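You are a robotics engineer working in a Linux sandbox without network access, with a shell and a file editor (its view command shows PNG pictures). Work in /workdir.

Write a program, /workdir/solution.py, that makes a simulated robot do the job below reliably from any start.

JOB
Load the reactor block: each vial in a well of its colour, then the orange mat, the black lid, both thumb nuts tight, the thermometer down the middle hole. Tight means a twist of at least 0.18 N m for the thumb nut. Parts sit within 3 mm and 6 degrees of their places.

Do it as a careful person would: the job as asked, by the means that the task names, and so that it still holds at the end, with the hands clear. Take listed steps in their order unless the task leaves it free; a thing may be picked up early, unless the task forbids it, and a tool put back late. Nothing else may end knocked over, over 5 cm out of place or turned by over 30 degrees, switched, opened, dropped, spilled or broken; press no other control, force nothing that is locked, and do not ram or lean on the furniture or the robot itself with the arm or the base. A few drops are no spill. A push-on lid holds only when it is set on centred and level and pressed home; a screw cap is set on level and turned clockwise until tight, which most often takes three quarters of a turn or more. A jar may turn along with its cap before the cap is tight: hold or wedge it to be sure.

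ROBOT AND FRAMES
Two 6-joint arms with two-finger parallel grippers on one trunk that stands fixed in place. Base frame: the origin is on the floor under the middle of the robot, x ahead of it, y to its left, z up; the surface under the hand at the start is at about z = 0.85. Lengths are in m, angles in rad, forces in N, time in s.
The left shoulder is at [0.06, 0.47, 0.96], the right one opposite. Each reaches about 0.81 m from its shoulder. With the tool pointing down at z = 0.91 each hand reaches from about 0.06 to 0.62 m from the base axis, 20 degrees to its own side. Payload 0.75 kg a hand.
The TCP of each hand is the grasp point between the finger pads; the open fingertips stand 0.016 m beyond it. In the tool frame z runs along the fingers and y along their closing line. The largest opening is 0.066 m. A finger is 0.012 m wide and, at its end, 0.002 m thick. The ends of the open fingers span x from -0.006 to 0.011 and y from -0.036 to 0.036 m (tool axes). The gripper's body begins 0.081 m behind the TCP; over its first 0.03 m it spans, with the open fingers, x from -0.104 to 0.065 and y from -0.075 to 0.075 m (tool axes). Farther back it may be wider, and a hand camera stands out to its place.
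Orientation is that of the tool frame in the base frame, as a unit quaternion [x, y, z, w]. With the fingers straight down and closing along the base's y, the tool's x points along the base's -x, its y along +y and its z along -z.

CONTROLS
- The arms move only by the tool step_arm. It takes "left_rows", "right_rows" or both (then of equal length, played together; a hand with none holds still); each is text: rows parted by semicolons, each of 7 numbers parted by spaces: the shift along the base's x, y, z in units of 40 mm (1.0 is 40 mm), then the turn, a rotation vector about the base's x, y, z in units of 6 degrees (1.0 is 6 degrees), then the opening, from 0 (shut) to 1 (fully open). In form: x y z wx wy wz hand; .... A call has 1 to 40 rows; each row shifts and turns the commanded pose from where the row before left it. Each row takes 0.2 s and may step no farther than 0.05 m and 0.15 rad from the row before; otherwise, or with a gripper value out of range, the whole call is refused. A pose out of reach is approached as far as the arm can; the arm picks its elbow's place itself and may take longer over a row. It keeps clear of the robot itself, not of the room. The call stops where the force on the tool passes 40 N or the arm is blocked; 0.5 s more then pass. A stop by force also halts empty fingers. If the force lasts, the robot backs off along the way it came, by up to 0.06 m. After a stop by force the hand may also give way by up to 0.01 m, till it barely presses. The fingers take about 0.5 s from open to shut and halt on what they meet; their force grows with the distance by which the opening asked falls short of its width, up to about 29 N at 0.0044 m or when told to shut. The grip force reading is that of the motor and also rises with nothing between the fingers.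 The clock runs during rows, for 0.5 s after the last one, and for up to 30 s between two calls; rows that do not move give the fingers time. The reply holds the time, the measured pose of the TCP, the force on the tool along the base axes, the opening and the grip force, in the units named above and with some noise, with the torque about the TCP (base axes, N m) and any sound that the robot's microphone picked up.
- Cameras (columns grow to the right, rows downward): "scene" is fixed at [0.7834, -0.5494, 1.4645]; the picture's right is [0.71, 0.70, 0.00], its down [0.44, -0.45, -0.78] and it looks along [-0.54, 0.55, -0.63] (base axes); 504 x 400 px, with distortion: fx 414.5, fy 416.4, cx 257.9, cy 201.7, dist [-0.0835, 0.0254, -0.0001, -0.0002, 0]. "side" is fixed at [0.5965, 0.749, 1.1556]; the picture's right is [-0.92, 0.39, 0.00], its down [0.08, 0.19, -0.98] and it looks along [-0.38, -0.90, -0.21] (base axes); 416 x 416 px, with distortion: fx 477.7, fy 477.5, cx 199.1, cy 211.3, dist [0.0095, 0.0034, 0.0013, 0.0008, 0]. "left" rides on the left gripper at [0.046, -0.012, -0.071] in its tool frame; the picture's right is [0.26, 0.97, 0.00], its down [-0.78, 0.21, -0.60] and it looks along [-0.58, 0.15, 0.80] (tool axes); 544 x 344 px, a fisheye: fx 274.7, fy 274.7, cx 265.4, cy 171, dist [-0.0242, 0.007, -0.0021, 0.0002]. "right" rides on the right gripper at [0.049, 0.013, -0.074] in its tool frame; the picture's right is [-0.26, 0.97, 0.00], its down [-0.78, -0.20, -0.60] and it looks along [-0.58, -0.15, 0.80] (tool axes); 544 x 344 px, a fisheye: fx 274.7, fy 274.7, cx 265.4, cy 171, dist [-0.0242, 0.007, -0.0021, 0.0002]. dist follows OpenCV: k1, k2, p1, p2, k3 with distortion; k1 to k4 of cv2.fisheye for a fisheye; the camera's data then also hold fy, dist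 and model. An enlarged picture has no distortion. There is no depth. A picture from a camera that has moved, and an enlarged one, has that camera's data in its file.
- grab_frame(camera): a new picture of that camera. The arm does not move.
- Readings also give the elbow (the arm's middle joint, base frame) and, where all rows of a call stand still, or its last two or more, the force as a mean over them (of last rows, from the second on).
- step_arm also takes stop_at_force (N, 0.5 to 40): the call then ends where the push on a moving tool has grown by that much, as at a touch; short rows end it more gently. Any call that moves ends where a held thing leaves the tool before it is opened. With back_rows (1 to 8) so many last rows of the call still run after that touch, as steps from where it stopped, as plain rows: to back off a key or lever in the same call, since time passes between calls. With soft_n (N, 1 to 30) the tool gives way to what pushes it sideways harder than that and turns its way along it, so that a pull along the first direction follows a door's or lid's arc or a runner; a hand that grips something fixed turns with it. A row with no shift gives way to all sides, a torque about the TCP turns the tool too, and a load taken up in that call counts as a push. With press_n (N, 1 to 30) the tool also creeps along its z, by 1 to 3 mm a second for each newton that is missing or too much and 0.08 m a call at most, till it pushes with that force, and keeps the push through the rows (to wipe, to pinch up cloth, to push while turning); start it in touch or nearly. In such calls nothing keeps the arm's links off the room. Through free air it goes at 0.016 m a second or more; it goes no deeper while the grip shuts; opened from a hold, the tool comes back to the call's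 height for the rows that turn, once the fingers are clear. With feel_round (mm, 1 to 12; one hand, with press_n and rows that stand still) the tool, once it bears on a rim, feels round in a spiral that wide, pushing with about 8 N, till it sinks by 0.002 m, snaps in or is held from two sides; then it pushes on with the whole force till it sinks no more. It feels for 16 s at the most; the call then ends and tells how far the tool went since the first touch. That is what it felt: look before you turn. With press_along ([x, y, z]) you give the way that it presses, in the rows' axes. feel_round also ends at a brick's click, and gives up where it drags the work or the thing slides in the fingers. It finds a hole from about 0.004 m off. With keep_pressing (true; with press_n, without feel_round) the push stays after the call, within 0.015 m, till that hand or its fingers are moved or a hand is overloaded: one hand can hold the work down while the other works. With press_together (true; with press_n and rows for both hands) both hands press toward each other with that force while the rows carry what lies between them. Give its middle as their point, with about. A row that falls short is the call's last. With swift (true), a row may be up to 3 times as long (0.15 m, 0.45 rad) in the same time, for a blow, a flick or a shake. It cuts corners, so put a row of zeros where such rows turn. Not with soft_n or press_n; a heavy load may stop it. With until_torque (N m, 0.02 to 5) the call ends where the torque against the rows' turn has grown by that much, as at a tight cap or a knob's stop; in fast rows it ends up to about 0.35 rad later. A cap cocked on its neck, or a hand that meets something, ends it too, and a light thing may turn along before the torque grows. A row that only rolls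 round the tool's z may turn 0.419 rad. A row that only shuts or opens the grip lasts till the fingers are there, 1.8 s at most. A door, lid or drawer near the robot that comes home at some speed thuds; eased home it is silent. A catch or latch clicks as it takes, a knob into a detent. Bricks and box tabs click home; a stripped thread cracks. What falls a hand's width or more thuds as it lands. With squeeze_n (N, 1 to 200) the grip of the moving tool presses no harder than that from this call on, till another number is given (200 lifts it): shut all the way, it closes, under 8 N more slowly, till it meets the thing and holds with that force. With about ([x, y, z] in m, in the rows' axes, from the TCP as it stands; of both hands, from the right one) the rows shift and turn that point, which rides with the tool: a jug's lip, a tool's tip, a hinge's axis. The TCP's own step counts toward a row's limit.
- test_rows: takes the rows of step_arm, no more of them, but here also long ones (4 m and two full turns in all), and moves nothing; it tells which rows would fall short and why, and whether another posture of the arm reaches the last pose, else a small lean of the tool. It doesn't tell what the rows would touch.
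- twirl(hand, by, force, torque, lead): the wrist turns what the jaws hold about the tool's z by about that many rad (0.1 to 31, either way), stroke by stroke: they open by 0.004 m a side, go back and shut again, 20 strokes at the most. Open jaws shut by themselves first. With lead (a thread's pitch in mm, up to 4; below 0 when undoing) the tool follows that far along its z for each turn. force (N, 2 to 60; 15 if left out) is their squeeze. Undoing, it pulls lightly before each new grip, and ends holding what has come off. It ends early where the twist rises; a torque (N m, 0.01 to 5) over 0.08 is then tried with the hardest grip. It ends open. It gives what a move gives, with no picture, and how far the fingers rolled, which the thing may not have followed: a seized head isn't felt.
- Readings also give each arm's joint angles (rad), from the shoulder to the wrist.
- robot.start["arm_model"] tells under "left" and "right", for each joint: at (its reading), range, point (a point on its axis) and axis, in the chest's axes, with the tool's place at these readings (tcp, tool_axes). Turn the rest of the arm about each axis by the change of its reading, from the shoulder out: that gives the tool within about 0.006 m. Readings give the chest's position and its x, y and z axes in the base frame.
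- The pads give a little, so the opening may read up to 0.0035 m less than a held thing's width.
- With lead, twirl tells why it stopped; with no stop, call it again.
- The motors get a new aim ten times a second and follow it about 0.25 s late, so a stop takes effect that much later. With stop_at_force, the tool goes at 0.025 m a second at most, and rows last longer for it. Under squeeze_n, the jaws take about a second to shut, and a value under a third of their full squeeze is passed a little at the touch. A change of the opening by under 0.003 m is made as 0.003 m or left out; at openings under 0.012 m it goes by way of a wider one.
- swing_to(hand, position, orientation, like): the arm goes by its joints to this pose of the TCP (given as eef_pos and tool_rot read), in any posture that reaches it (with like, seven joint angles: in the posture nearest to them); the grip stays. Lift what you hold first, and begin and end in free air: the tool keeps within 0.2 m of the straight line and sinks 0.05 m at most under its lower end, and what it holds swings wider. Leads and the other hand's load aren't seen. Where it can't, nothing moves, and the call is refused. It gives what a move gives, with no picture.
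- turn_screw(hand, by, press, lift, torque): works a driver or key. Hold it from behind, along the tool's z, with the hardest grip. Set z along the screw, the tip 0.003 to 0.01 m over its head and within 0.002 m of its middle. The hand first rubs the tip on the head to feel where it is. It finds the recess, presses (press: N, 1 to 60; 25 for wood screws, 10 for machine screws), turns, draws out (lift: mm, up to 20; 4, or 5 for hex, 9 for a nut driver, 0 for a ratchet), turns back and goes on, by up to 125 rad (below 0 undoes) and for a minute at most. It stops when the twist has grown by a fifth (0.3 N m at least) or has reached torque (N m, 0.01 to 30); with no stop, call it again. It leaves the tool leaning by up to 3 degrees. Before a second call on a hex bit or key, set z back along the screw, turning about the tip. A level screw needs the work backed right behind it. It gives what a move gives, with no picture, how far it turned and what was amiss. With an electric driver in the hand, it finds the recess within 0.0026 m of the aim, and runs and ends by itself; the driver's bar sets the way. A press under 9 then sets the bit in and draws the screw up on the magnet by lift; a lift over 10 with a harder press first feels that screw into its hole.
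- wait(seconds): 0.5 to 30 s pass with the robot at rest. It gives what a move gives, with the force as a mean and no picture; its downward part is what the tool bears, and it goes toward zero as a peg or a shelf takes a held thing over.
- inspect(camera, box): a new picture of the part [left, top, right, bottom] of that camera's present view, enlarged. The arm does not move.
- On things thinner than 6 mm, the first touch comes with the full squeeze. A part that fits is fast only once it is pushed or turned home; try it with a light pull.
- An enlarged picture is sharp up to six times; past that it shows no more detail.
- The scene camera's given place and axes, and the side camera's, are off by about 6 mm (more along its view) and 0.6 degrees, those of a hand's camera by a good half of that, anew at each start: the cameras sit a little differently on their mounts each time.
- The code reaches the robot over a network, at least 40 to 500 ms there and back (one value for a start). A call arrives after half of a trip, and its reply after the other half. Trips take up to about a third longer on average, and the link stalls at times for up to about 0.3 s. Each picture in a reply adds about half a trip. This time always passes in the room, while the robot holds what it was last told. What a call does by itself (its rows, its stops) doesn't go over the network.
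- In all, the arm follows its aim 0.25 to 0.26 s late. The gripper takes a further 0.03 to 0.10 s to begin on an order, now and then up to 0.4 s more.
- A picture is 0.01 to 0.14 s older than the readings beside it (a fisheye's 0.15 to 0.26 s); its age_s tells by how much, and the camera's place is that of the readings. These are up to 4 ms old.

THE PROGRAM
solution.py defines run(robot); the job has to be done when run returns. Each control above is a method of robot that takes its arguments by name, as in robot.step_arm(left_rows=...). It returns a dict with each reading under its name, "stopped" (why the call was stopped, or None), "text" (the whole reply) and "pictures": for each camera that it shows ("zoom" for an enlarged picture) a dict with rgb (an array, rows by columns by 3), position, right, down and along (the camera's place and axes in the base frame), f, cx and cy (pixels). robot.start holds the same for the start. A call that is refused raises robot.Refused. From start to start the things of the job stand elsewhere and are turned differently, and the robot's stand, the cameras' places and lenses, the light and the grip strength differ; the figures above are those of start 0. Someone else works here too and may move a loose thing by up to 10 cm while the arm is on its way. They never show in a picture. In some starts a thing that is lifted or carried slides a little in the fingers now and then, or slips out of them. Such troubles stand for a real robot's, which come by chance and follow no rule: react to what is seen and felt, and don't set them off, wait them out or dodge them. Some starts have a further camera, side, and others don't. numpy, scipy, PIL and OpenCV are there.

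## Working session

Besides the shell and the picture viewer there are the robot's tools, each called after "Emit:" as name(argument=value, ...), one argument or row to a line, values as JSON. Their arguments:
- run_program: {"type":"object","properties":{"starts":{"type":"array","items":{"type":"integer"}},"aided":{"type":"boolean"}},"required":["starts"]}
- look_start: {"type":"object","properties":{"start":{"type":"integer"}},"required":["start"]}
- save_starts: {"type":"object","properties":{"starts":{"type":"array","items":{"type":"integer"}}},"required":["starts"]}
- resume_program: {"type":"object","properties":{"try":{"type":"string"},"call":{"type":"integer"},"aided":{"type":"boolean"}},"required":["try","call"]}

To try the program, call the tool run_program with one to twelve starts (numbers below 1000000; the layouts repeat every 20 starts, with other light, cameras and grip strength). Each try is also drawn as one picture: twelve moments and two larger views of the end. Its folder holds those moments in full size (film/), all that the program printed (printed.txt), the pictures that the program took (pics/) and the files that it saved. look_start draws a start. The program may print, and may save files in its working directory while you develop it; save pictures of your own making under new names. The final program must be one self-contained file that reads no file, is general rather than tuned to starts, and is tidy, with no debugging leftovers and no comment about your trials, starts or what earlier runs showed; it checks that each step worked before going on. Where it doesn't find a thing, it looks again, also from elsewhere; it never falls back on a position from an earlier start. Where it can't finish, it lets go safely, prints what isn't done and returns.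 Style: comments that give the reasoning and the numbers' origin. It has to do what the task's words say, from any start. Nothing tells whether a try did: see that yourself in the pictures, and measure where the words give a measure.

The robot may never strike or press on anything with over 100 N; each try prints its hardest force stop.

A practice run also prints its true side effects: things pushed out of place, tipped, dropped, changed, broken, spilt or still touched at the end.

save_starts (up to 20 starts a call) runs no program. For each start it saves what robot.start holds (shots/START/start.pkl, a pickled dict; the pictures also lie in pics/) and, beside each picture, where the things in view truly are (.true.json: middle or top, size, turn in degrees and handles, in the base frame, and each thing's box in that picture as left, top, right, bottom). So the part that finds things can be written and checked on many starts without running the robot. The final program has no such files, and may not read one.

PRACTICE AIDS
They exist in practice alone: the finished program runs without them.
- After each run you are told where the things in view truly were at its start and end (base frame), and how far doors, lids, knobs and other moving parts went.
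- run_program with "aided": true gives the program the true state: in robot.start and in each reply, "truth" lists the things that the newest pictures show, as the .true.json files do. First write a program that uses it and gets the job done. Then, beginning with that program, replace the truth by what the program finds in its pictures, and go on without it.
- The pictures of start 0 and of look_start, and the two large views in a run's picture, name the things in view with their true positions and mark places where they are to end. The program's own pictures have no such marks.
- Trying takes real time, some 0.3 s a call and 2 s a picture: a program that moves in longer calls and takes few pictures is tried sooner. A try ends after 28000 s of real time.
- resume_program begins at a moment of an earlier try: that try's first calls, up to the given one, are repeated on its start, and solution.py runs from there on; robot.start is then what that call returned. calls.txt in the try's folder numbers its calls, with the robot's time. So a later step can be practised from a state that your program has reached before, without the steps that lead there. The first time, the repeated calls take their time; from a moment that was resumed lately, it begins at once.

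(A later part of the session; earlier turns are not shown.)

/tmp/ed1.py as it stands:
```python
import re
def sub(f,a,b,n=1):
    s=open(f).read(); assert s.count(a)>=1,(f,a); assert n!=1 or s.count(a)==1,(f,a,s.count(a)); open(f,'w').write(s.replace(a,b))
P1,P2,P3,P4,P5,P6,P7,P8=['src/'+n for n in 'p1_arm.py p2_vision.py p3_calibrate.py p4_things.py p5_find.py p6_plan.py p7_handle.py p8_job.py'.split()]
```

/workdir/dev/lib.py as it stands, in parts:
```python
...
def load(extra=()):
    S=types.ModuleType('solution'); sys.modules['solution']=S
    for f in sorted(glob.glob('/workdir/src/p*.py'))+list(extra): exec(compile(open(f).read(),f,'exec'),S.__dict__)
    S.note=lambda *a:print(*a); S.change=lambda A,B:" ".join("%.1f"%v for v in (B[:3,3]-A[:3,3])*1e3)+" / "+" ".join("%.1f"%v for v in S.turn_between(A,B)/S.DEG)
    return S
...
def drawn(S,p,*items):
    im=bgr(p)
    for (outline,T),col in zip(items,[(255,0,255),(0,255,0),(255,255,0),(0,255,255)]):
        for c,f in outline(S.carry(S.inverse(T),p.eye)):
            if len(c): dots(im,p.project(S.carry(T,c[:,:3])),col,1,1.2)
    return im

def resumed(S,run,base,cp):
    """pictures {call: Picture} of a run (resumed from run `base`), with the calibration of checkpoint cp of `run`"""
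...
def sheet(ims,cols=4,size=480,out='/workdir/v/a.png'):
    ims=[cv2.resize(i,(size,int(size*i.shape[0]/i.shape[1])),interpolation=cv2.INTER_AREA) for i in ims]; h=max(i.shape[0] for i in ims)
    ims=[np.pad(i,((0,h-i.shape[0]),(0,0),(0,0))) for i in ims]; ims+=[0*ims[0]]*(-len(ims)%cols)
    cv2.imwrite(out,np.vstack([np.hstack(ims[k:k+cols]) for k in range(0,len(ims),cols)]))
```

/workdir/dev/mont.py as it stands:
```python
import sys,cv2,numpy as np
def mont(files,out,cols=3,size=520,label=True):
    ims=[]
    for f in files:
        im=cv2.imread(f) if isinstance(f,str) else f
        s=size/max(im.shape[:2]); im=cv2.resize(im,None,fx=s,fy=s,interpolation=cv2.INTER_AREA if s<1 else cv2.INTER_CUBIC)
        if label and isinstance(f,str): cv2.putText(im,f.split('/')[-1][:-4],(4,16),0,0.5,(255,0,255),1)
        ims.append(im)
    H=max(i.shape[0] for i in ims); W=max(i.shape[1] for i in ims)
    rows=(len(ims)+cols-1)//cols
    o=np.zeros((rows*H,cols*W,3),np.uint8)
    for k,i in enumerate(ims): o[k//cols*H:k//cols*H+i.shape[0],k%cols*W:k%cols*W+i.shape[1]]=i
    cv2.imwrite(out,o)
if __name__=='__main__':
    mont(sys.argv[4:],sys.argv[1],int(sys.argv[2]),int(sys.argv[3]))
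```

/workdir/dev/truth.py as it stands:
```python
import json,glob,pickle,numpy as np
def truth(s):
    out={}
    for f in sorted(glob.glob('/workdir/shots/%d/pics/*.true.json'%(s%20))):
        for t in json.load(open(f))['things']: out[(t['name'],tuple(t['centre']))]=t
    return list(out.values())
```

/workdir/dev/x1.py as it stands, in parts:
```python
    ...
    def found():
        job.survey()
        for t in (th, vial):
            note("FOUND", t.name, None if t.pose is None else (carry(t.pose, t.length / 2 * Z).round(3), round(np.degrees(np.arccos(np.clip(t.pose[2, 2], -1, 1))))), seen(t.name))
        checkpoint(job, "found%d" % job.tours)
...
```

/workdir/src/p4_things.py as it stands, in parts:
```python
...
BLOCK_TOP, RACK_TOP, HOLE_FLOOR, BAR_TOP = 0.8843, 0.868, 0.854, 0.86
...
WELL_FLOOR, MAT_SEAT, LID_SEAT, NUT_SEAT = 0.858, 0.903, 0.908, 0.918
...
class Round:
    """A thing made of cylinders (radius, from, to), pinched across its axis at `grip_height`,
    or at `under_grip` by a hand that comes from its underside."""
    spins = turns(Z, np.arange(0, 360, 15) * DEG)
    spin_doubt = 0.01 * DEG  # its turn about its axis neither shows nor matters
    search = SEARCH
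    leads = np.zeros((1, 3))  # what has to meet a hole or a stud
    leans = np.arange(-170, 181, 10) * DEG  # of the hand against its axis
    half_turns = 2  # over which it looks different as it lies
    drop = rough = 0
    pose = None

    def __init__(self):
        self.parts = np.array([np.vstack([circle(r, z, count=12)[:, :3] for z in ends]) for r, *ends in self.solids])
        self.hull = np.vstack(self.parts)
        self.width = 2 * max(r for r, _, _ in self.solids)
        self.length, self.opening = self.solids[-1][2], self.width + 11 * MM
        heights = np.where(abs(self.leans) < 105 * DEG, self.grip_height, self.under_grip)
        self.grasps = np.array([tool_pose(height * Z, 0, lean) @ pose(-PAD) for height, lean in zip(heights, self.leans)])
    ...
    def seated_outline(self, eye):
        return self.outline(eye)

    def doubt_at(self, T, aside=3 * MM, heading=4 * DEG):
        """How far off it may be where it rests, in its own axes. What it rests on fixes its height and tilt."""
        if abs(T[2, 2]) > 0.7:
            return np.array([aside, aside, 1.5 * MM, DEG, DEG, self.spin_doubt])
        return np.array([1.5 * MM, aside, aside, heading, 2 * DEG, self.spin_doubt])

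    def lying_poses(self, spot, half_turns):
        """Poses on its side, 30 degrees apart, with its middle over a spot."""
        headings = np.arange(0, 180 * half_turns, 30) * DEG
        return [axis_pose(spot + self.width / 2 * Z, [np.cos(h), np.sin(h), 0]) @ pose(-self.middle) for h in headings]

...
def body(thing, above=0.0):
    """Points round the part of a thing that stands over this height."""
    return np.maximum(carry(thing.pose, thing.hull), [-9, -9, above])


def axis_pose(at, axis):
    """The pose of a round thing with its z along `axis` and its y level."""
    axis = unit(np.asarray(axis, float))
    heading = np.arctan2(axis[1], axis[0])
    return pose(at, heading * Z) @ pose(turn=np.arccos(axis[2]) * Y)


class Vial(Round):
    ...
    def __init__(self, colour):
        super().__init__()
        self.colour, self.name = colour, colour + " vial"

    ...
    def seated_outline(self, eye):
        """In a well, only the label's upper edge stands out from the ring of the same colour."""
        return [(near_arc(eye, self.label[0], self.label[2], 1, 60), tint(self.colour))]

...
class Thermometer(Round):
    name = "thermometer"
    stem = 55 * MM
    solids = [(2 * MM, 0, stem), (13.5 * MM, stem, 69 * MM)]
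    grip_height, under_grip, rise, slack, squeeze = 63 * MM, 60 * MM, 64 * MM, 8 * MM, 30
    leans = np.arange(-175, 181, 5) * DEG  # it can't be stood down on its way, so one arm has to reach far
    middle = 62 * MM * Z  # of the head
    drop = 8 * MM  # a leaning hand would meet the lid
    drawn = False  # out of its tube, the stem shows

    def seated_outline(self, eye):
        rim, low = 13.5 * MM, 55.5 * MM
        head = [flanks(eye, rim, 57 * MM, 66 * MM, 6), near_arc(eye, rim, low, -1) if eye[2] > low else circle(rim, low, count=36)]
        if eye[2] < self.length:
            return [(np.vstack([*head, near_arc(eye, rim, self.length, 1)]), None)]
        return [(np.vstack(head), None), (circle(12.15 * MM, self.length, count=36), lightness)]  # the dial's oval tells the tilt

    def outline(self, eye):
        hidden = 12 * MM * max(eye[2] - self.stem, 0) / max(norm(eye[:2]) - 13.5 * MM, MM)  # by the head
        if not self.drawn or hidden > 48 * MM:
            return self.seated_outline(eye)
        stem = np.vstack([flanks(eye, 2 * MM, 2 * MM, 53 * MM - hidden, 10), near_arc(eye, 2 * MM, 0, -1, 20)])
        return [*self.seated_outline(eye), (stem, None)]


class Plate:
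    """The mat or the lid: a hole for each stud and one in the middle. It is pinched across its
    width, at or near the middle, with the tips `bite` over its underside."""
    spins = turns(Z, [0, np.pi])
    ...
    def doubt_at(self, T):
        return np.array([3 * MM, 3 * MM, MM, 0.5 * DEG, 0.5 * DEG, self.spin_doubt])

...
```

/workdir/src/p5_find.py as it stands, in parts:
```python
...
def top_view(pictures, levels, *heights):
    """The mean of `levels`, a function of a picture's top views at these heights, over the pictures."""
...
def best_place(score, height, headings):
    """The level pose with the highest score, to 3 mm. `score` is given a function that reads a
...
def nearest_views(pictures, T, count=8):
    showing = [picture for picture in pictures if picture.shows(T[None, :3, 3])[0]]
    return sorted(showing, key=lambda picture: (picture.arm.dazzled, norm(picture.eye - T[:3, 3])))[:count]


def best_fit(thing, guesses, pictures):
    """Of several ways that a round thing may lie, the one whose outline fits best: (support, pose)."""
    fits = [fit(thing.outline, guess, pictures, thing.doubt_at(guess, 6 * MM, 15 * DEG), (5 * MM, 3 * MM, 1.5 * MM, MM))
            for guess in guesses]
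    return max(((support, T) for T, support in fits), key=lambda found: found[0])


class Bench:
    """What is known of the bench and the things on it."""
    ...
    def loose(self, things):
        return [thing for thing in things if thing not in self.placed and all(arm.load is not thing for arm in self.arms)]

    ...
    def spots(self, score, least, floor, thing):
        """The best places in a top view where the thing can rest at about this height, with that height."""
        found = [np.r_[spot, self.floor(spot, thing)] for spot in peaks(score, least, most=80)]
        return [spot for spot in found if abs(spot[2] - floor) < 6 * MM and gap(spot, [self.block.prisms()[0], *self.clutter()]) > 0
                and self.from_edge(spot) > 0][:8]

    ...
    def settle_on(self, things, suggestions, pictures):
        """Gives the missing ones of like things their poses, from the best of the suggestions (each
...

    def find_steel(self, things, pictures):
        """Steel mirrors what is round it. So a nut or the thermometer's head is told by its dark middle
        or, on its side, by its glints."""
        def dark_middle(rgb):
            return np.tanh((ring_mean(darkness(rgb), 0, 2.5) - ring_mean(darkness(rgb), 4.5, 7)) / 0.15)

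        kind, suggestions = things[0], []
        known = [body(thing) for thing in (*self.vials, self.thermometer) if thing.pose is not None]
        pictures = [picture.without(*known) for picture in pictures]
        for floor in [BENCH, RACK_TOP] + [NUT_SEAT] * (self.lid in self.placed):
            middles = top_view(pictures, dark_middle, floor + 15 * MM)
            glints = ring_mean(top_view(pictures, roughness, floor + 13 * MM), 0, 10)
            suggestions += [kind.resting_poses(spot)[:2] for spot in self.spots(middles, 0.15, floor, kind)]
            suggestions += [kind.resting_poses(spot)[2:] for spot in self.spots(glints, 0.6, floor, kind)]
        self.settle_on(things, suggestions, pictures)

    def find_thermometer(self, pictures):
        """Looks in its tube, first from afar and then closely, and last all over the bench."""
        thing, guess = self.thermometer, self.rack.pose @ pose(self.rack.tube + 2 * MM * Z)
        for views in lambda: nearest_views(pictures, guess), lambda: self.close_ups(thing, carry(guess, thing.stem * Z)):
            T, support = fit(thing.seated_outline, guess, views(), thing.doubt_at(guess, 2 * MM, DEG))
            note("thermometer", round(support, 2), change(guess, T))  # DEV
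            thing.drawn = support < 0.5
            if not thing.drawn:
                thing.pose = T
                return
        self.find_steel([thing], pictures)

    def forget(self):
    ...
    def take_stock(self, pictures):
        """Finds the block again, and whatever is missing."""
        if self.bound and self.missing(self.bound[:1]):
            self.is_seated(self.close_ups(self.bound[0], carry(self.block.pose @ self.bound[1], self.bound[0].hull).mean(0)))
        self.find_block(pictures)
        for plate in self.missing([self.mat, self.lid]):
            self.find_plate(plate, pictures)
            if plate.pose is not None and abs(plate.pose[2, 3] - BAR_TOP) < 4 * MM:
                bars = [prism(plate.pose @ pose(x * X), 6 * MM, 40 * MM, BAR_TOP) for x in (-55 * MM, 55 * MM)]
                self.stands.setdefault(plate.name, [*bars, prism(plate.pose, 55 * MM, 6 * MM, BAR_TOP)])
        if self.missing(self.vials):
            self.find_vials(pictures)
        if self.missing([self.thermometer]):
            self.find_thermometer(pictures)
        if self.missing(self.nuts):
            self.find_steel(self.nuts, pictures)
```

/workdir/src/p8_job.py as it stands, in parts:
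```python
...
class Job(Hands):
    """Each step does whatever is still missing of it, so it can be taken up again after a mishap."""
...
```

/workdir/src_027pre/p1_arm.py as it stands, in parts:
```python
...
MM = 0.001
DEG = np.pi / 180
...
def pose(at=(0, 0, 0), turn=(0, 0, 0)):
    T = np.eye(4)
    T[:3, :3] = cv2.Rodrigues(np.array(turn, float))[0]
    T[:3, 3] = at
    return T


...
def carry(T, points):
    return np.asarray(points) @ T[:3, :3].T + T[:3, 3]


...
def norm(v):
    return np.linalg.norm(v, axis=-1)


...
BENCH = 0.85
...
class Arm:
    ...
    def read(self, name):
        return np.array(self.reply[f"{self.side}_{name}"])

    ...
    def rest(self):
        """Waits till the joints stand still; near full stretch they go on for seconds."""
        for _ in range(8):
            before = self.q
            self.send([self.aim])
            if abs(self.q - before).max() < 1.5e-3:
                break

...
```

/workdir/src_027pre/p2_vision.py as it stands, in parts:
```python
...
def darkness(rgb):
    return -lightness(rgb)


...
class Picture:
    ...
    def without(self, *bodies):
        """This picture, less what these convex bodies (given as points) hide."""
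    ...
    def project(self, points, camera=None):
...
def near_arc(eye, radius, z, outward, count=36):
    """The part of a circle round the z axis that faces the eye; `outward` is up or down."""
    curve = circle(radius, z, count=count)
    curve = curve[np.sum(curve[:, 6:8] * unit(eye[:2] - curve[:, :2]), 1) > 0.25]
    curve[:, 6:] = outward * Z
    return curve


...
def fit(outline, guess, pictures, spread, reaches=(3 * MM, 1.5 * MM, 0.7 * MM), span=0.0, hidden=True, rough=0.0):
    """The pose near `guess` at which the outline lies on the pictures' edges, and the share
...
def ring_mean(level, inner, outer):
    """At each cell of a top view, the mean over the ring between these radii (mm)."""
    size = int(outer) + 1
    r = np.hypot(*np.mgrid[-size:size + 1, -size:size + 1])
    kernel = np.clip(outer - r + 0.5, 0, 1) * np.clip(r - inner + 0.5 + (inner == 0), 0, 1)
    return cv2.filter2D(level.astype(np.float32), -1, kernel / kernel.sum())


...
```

View /workdir/v/a.png

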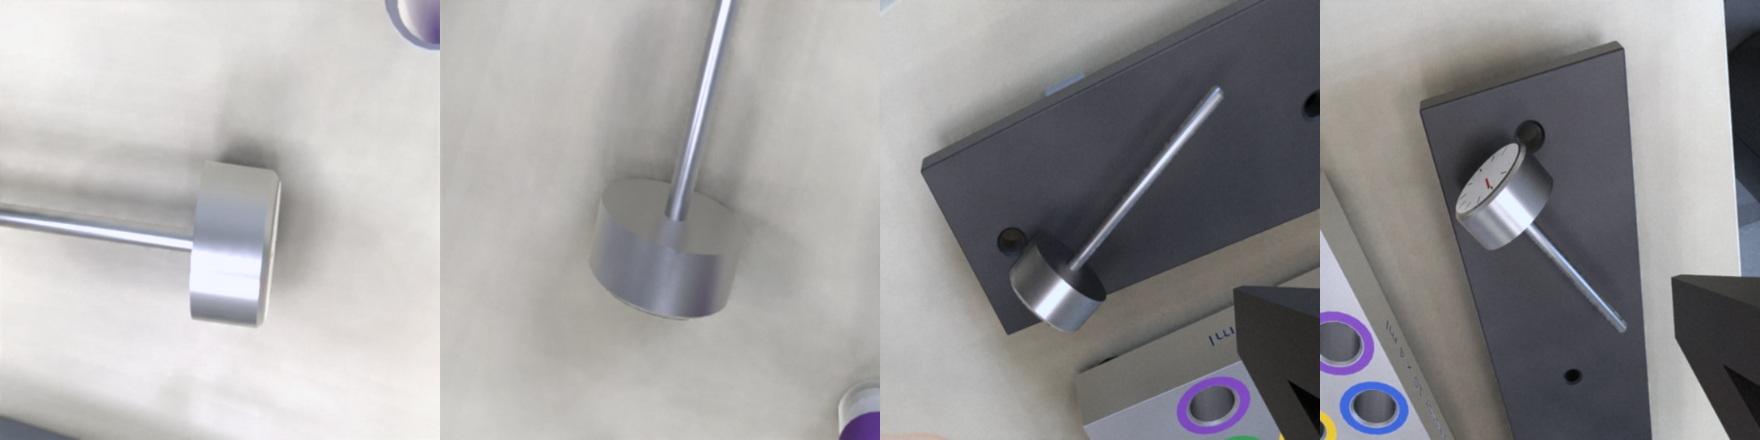

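```bash
cd /workdir; python3 - <<'E'
exec(open('/tmp/ed1.py').read())
sub(P4,"near_arc(eye, rim, self.length, 1)]), None)]","near_arc(eye, rim, 67 * MM, 1)]), None)]")
sub(P4,"""        return [*self.seated_outline(eye), (stem, None)]
""","""        return [*self.seated_outline(eye), (stem, None)]

    def resting_poses(self, spot):
        \"\"\"Out of its tube it topples, and lies level on its heavy head.\"\"\"
        return self.lying_poses(spot, 2)
""")
sub(P4,"    leans = np.arange(-175, 181, 5) * DEG  # it can't be stood down","    leans = np.arange(-100, 101, 5) * DEG  # it can't be stood down")
sub(P4,"    grip_height, under_grip, rise, slack, squeeze = 63 * MM, 60 * MM, 64 * MM, 8 * MM, 30","    grip_height, under_grip, rise, slack, squeeze = 63 * MM, 63 * MM, 64 * MM, 8 * MM, 30")
sub(P5,'''    """Of several ways that a round thing may lie, the one whose outline fits best: (support, pose)."""
    fits = [fit(thing.outline, guess, pictures, thing.doubt_at(guess, 6 * MM, 15 * DEG), (5 * MM, 3 * MM, 1.5 * MM, MM))
            for guess in guesses]
    return max(((support, T) for T, support in fits), key=lambda found: found[0])
''','''    """Of several ways that a round thing may lie, the one whose outline fits best: (support, pose).
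    Turned over, a label fits just as well, but only if the vial floats or sinks by a centimetre."""
    fits = [fit(thing.outline, guess, pictures, thing.doubt_at(guess, 6 * MM, 15 * DEG), (5 * MM, 3 * MM, 1.5 * MM, MM))
            for guess in guesses]
    best = np.argmax([support - abs(carry(T - guess, thing.middle)[2]) / (50 * MM) for (T, support), guess in zip(fits, guesses)])
    return fits[best][::-1]
''')
s=open(P5).read(); a=s.index("    def find_steel"); b=s.index("    def find_thermometer")
s=s[:a]+'''    def floors(self):
        """The heights on which a nut or the thermometer may have come to rest. A plate on its stand is as high as the rack."""
        return [BENCH, RACK_TOP] + [NUT_SEAT] * (self.lid in self.placed)

    def glinting(self, thing, pictures):
        """Suggests poses on its side wherever a round steel head glints."""
        return [thing.lying_poses(spot, 2) for floor in self.floors()
                for spot in self.spots(ring_mean(top_view(pictures, roughness, floor + 13 * MM), 0, 10), thing.glint, floor, thing)]

    def find_nuts(self, pictures):
        """A nut mirrors what is round it, so it is told by its dark hole or, on its side, by its glints."""
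        def hole(rgb):
            return np.tanh((ring_mean(darkness(rgb), 0, 2.5) - ring_mean(darkness(rgb), 4.5, 7)) / 0.15)

        nut, known = self.nuts[0], [body(thing) for thing in (*self.vials, self.thermometer) if thing.pose is not None]
        pictures = [picture.without(*known) for picture in pictures]
        flat = [nut.resting_poses(spot)[:2] for floor in self.floors()
                for spot in self.spots(top_view(pictures, hole, floor + 15 * MM), 0.15, floor, nut)]
        self.settle_on(self.nuts, flat + self.glinting(nut, pictures), pictures)

'''+s[b:]
open(P5,'w').write(s)
sub(P5,"        self.find_steel([thing], pictures)\n","        if not self.loose(self.nuts):  # they look much like its head\n            self.settle_on([thing], self.glinting(thing, pictures), pictures)\n")
sub(P5,"            self.find_steel(self.nuts, pictures)","            self.find_nuts(pictures)")
sub(P4,"    drop = rough = 0\n","    glint = 0.6\n    drop = rough = 0\n")
E
cat > dev/x4.py <<'E'
from lib import *
S=load(); MM=.001
TR={'601':(0.295, 0.272,-78),'604':(0.498, -0.372,29),'606':(0.223, 0.509,31),'610':(0.324, -0.271,-156),'615':(0.583, -0.125,-132)}
for run in sys.argv[1:]:
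    R='027_start'+run; cp=sorted(glob.glob('runs/%s/cp_found*'%R))[0].split('cp_')[1][:-4]
    st,P,calls=resumed(S,R,R,cp); d=int([l for l in open('runs/%s/notes.txt'%R) if 'DROPPED' in l][0].split()[0])
    A=[P[c] for c in calls if d<c<=st['call']]; W=[p for p in A if p.lens is not None][:20]; Zs=[p for p in A if p.lens is None]
    arms=list({id(p.arm):p.arm for p in W}.values()); job=S.Job.__new__(S.Job); S.Bench.__init__(job,arms); job.block.pose,job.rack.pose=st['block'],st['rack']; job.block.colours=st['colours']
    for t,T in zip(job.things,st['poses']): t.pose=T
    th=job.thermometer; th.pose=None; th.drawn=True; print('==',run,TR[run])
    for floor in job.floors():
        g=S.ring_mean(S.top_view(W,S.roughness,floor+13*MM),0,10)
        for spot in job.spots(g,.3,floor,th):
            v=S.nearest_views(W,S.pose(spot)); near=S.norm(spot[:2]-TR[run][:2])
            if not v: continue
            s,T=S.best_fit(th,th.lying_poses(spot,2),v); ij=np.rint((spot[:2]-S.AREA_LOW)/MM).astype(int)
            if near<.045 or s>.4: print('  ',spot.round(3).tolist(),'glint %.2f'%g[tuple(ij)],'near %d'%(near*1e3),'fit %.2f'%s,S.carry(T,.0345*S.Z).round(3).tolist())
            if near<.045:
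                m=S.carry(T,th.middle); V=[p for p in Zs if S.norm(p.project(m[None])[0]-272)<140][:2]
                if V:
                    s,T=S.best_fit(th,th.resting_poses(np.r_[m[:2],job.floor(m[:2],th)]),V); print('     close %.2f'%s,S.carry(T,.0345*S.Z).round(3).tolist()); sheet([drawn(S,p,(th.outline,T)) for p in V],2,544,'v/t%s.png'%run)
E
echo 601 604 610 615 | OMP_NUM_THREADS=1 timeout 500 xargs -P2 -n2 python3 dev/x4.py
```

```text
== 610 (0.324, -0.271, -156)
   [0.414, -0.074, 0.85] glint 0.83 near 216 fit 0.41 [0.398, -0.051, 0.864]
   [0.369, -0.073, 0.85] glint 0.81 near 203 fit 0.44 [0.395, -0.071, 0.864]
   [0.431, 0.098, 0.85] glint 0.80 near 384 fit 0.42 [0.407, 0.111, 0.862]
   [0.341, 0.126, 0.85] glint 0.77 near 397 fit 0.47 [0.315, 0.12, 0.862]
   [0.319, 0.077, 0.85] glint 0.74 near 348 fit 0.47 [0.347, 0.071, 0.865]
   [0.342, -0.32, 0.85] glint 0.74 near 52 fit 0.45 [0.345, -0.29, 0.866]
   [0.327, -0.288, 0.872] glint 0.80 near 17 fit 0.48 [0.315, -0.264, 0.883]
     close 0.37 [0.305, -0.301, 0.885]
== 615 (0.583, -0.125, -132)
   [0.419, 0.221, 0.85] glint 0.82 near 382 fit 0.42 [0.395, 0.237, 0.864]
   [0.37, 0.252, 0.85] glint 0.81 near 433 fit 0.44 [0.394, 0.239, 0.866]
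   [0.25, -0.008, 0.85] glint 0.78 near 352 fit 0.40 [0.277, -0.008, 0.863]
   [0.316, 0.204, 0.85] glint 0.78 near 423 fit 0.47 [0.343, 0.204, 0.864]
   [0.285, 0.252, 0.85] glint 0.74 near 480 fit 0.40 [0.257, 0.266, 0.863]
== 601 (0.295, 0.272, -78)
   [0.421, 0.302, 0.85] glint 0.80 near 129 fit 0.41 [0.448, 0.304, 0.863]
   [0.362, -0.216, 0.85] glint 0.74 near 492 fit 0.43 [0.337, -0.226, 0.861]
   [0.461, -0.036, 0.85] glint 0.74 near 349 fit 0.41 [0.44, -0.048, 0.864]
   [0.28, 0.033, 0.85] glint 0.73 near 239 fit 0.41 [0.307, 0.033, 0.862]
   [0.266, 0.19, 0.85] glint 0.71 near 86 fit 0.42 [0.238, 0.187, 0.863]
   [0.476, 0.154, 0.868] glint 0.74 near 216 fit 0.45 [0.462, 0.131, 0.882]
== 604 (0.498, -0.372, 29)
   [0.376, 0.196, 0.85] glint 0.75 near 580 fit 0.44 [0.349, 0.197, 0.861]
   [0.313, 0.068, 0.85] glint 0.73 near 477 fit 0.54 [0.287, 0.061, 0.861]
   [0.526, -0.065, 0.865] glint 0.58 near 308 fit 0.46 [0.534, -0.091, 0.876]
```

```bash
cd /workdir; sed -i 's/    th=job.thermometer; th.pose=None;/    th=job.thermometer; th.pose=None; job.nuts[1].pose=None if run in("601","604","615") else job.nuts[1].pose; K=[S.body(t) for t in job.vials+job.nuts if t.pose is not None]; W=[p.without(*K) for p in W];/' dev/x4.py; sed -i 's/for spot in job.spots(g,.3,floor,th):/g[S.gap(np.dstack([S.GRID,0*g]),[p for t in job.vials+job.nuts if t.pose is not None for p in t.prisms()])<.02]=0\n        for spot in job.spots(g,.3,floor,th):/; s/if near<.045 or s>.4:/if near<.045 or s>.3:/' dev/x4.py; echo 601 604 610 615 | OMP_NUM_THREADS=1 timeout 500 xargs -P2 -n2 python3 dev/x4.py
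```

```text
== 610 (0.324, -0.271, -156)
   [0.342, -0.32, 0.85] glint 0.74 near 52 fit 0.45 [0.345, -0.29, 0.866]
   [0.531, 0.067, 0.85] glint 0.58 near 396 fit 0.40 [0.504, 0.064, 0.864]
   [0.296, -0.322, 0.85] glint 0.58 near 58 fit 0.33 [0.313, -0.297, 0.861]
   [0.544, 0.04, 0.85] glint 0.54 near 380 fit 0.36 [0.544, 0.065, 0.864]
   [0.327, -0.288, 0.872] glint 0.80 near 17 fit 0.48 [0.315, -0.264, 0.883]
     close 0.37 [0.305, -0.301, 0.885]
   [0.523, 0.043, 0.868] glint 0.66 near 371 fit 0.37 [0.527, 0.016, 0.882]
   [0.512, -0.035, 0.868] glint 0.62 near 301 fit 0.35 [0.529, -0.057, 0.882]
   [0.393, -0.041, 0.868] glint 0.55 near 240 fit 0.30 [0.365, -0.04, 0.881]
== 615 (0.583, -0.125, -132)
   [0.462, -0.239, 0.85] glint 0.74 near 166 fit 0.36 [0.467, -0.213, 0.864]
   [0.467, -0.184, 0.85] glint 0.70 near 130 fit 0.42 [0.445, -0.184, 0.864]
   [0.472, -0.124, 0.85] glint 0.68 near 111 fit 0.33 [0.45, -0.136, 0.864]
   [0.47, -0.149, 0.85] glint 0.67 near 115 fit 0.38 [0.45, -0.138, 0.863]
   [0.274, 0.453, 0.85] glint 0.66 near 655 fit 0.41 [0.299, 0.459, 0.861]
   [0.428, 0.456, 0.85] glint 0.61 near 601 fit 0.32 [0.423, 0.429, 0.863]
   [0.47, 0.153, 0.868] glint 0.69 near 300 fit 0.37 [0.479, 0.178, 0.879]
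   [0.462, 0.064, 0.868] glint 0.56 near 224 fit 0.34 [0.445, 0.051, 0.878]
   [0.382, 0.062, 0.868] glint 0.55 near 274 fit 0.32 [0.357, 0.06, 0.881]
== 601 (0.295, 0.272, -78)
   [0.461, -0.036, 0.85] glint 0.74 near 349 fit 0.41 [0.44, -0.048, 0.864]
   [0.46, -0.138, 0.85] glint 0.71 near 441 fit 0.35 [0.466, -0.11, 0.863]
   [0.46, -0.158, 0.85] glint 0.70 near 460 fit 0.37 [0.436, -0.147, 0.863]
   [0.46, -0.112, 0.85] glint 0.70 near 417 fit 0.37 [0.441, -0.099, 0.863]
   [0.373, 0.086, 0.85] glint 0.69 near 201 fit 0.30 [0.352, 0.1, 0.862]
   [0.328, 0.279, 0.85] glint 0.66 near 33 fit 0.69 [0.302, 0.27, 0.864]
     close 0.84 [0.302, 0.272, 0.864]
   [0.46, -0.198, 0.85] glint 0.62 near 498 fit 0.34 [0.465, -0.172, 0.863]
   [0.475, 0.196, 0.868] glint 0.67 near 195 fit 0.40 [0.468, 0.171, 0.881]
   [0.388, 0.104, 0.868] glint 0.57 near 192 fit 0.33 [0.362, 0.102, 0.881]
   [0.308, 0.145, 0.868] glint 0.54 near 127 fit 0.32 [0.305, 0.17, 0.881]
== 604 (0.498, -0.372, 29)
   [0.508, -0.216, 0.85] glint 0.72 near 156 fit 0.34 [0.492, -0.239, 0.862]
   [0.505, -0.122, 0.85] glint 0.69 near 250 fit 0.31 [0.507, -0.097, 0.863]
   [0.504, -0.092, 0.85] glint 0.64 near 280 fit 0.34 [0.479, -0.09, 0.864]
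   [0.328, 0.4, 0.85] glint 0.62 near 790 fit 0.37 [0.338, 0.429, 0.864]
   [0.545, -0.337, 0.85] glint 0.61 near 58 fit 0.52 [0.542, -0.306, 0.863]
   [0.362, -0.247, 0.85] glint 0.61 near 184 fit 0.32 [0.355, -0.221, 0.863]
   [0.522, 0.096, 0.868] glint 0.64 near 468 fit 0.33 [0.499, 0.111, 0.881]
   [0.362, 0.097, 0.868] glint 0.62 near 488 fit 0.38 [0.363, 0.071, 0.879]
```

```bash
cd /workdir; cat > dev/x5.py <<'E'
from lib import *
S=load(); MM=.001
TR={'601':(0.295, 0.272,-78),'604':(0.498, -0.372,29),'606':(0.223, 0.509,31),'610':(0.324, -0.271,-156),'615':(0.583, -0.125,-132)}
for run in sys.argv[1:]:
    R='027_start'+run; cp=sorted(glob.glob('runs/%s/cp_found*'%R))[0].split('cp_')[1][:-4]
    st,P,calls=resumed(S,R,R,cp); d=int([l for l in open('runs/%s/notes.txt'%R) if 'DROPPED' in l][0].split()[0])
    A=[P[c] for c in calls if d<c<=st['call']]; W=[p for p in A if p.lens is not None][:20]; Zs=[p for p in A if p.lens is None]
    arms=list({id(p.arm):p.arm for p in W}.values()); job=S.Job.__new__(S.Job); S.Bench.__init__(job,arms); job.block.pose,job.rack.pose=st['block'],st['rack']; job.block.colours=st['colours']
    for t,T in zip(job.things,st['poses']): t.pose=T
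    th=job.thermometer; th.pose=None; th.drawn=True; print('==',run,TR[run]); ims=[]
    for floor in job.floors():
        g=S.top_view(W,S.roughness,floor+th.width/2); head=S.ring_mean(g,0,10); ridge=cv2.blur(g,(3,3))
        ims.append(np.uint8(255*g[::-1,::-1].clip(0,1)))
        def score(at):
            stem=[at(ridge,[-x,0,0])-np.maximum(at(ridge,[-x,-8*MM,0]),at(ridge,[-x,8*MM,0])) for x in MM*np.arange(15,60,6)]
            return np.min(stem,0).clip(0)*at(head,np.zeros(3))
        T=S.best_place(score,floor+th.width/2,np.arange(0,360,4)*S.DEG); G=S.axis_pose(T[:3,3],T[:3,0])@S.pose(-th.middle)
        v=S.nearest_views(W,T)
        if v:
            s,T=S.best_fit(th,[G],v); print('  ',floor,'guess',S.carry(G,.0345*S.Z).round(3).tolist(),'fit %.2f'%s,S.carry(T,.0345*S.Z).round(3).tolist())
    cv2.imwrite('v/t%s.png'%run,np.vstack(ims[:1] if run!='610' else ims[1:]))
E
echo 601 604 610 615 | OMP_NUM_THREADS=1 timeout 500 xargs -P2 -n2 python3 dev/x5.py && python3 -c "
import cv2,numpy as np
I=[cv2.imread('/workdir/v/t%s.png'%r) for r in (601,604,610,615)]
cv2.imwrite('/workdir/v/a.png',np.vstack([np.hstack(I[:2]),np.hstack(I[2:])]))"
```

```text
== 610 (0.324, -0.271, -156)
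   0.85 guess [0.241, 0.258, 0.863] fit 0.24 [0.238, 0.252, 0.862]
   0.868 guess [0.253, 0.258, 0.882] fit 0.38 [0.258, 0.252, 0.882]
== 615 (0.583, -0.125, -132)
   0.85 guess [0.297, -0.285, 0.863] fit 0.25 [0.298, -0.286, 0.859]
   0.868 guess [0.213, 0.411, 0.882] fit 0.26 [0.216, 0.408, 0.881]
== 601 (0.295, 0.272, -78)
   0.85 guess [0.259, -0.147, 0.863] fit 0.22 [0.261, -0.144, 0.862]
   0.868 guess [0.261, -0.147, 0.882] fit 0.19 [0.264, -0.143, 0.88]
== 604 (0.498, -0.372, 29)
   0.85 guess [0.566, -0.087, 0.863] fit 0.26 [0.567, -0.084, 0.861]
   0.868 guess [0.223, 0.433, 0.882] fit 0.22 [0.226, 0.432, 0.882]
```

View /workdir/v/a.png

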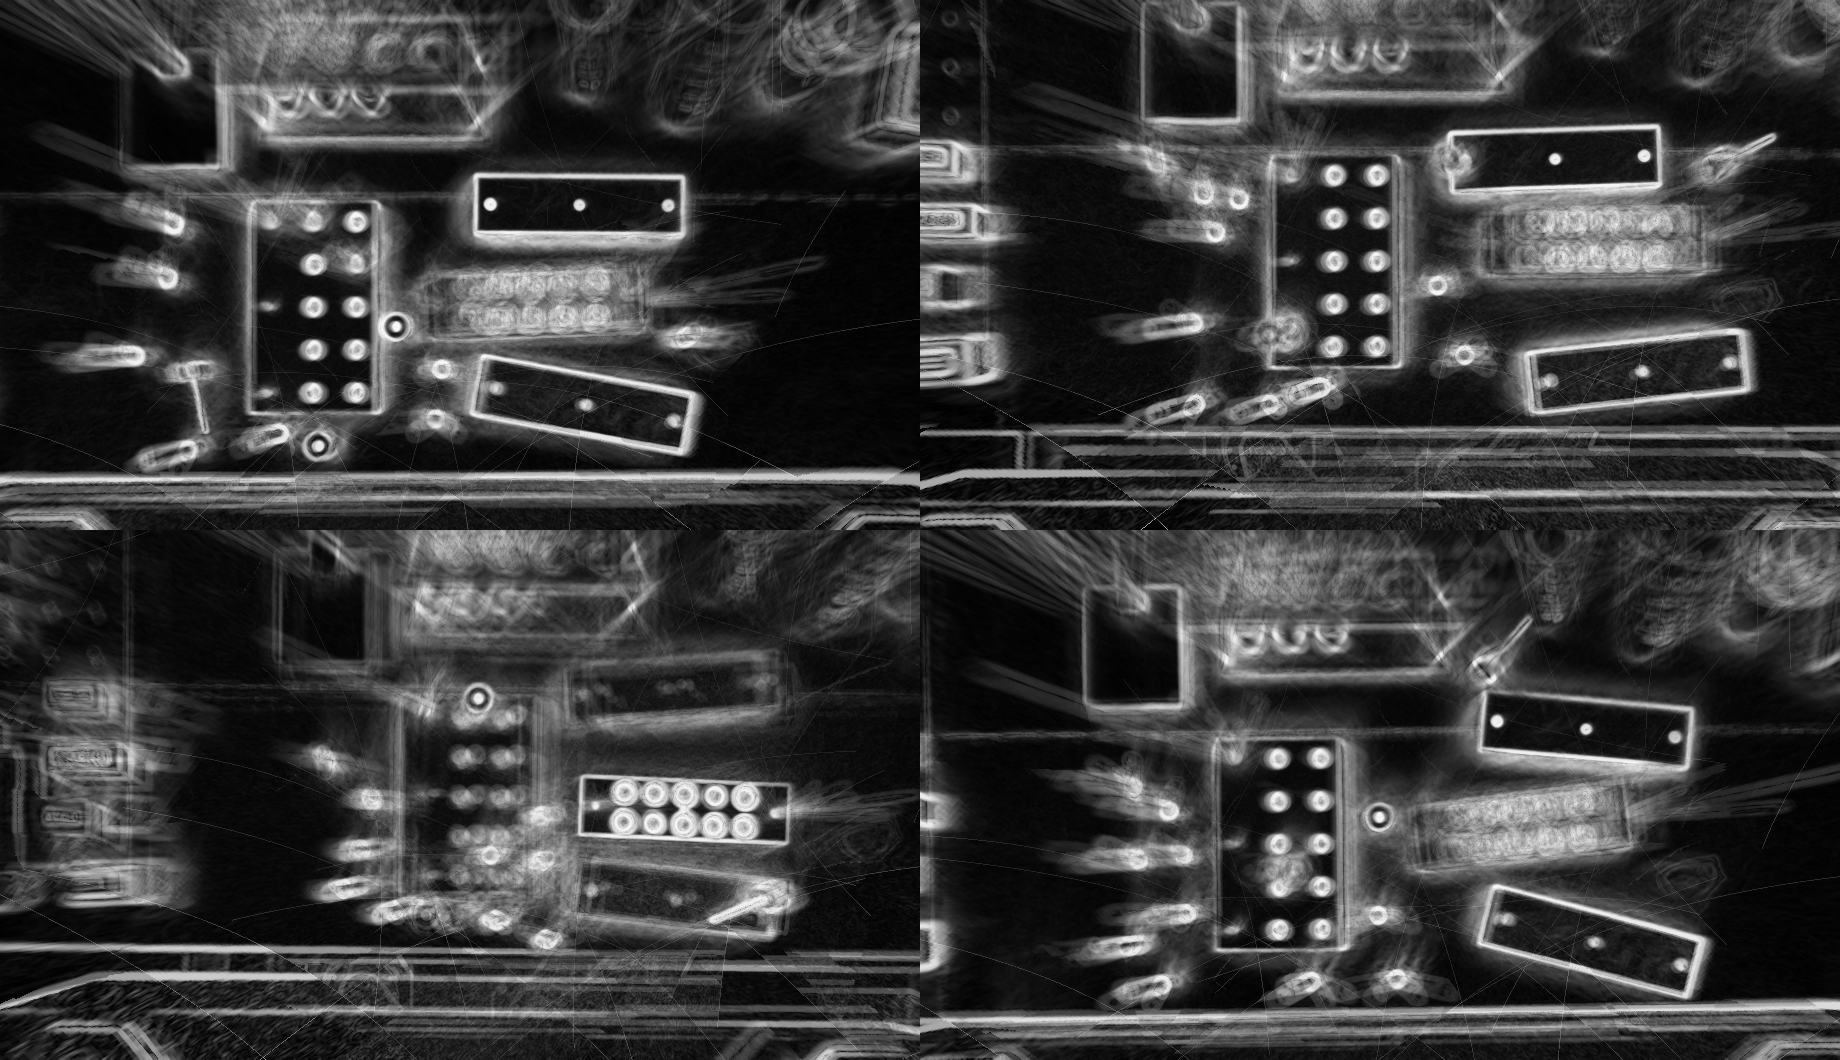

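```bash
cd /workdir; python3 - <<'E'
s=open('dev/x5.py').read()
a=s.index("        g=S.top_view"); b=s.index("        T=S.best_place")
s=s[:a]+'''        g=S.top_view(W,S.roughness,floor+th.width/2); view=cv2.blur(g,(4,4))
        ims.append(np.uint8(255*g[::-1,::-1].clip(0,1)))
        def score(at):
            def level(*points): return [at(view,MM*np.array([x,y,0])) for x,y in points]
            xs=range(-58,-15,7)
            stem=np.min(level(*((x,0) for x in xs)),0); head=np.min(level((0,-8),(0,0),(0,8)),0)
            beside=np.mean(level(*((x,y) for x in xs for y in(-9,9))),0); beyond=np.mean(level((-72,0),(-78,0),(20,0),(0,24),(0,-24)),0)
            return stem+head-beside-beyond
'''+s[b:]
open('dev/x5.py','w').write(s)
E
echo 601 604 610 615 | OMP_NUM_THREADS=1 timeout 500 xargs -P2 -n2 python3 dev/x5.py
```

```text
== 610 (0.324, -0.271, -156)
   0.85 guess [0.32, -0.323, 0.863] fit 0.31 [0.315, -0.322, 0.864]
   0.868 guess [0.326, -0.281, 0.882] fit 0.65 [0.323, -0.278, 0.881]
== 615 (0.583, -0.125, -132)
   0.85 guess [0.297, -0.284, 0.863] fit 0.27 [0.297, -0.281, 0.861]
   0.868 guess [0.587, -0.444, 0.882] fit 0.31 [0.587, -0.444, 0.877]
== 601 (0.295, 0.272, -78)
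   0.85 guess [0.485, 0.316, 0.863] fit 0.29 [0.488, 0.321, 0.856]
   0.868 guess [0.322, 0.005, 0.882] fit 0.28 [0.322, 0.001, 0.881]
== 604 (0.498, -0.372, 29)
   0.85 guess [0.551, -0.358, 0.863] fit 0.86 [0.547, -0.353, 0.863]
   0.868 guess [0.225, 0.428, 0.882] fit 0.31 [0.228, 0.425, 0.881]
```

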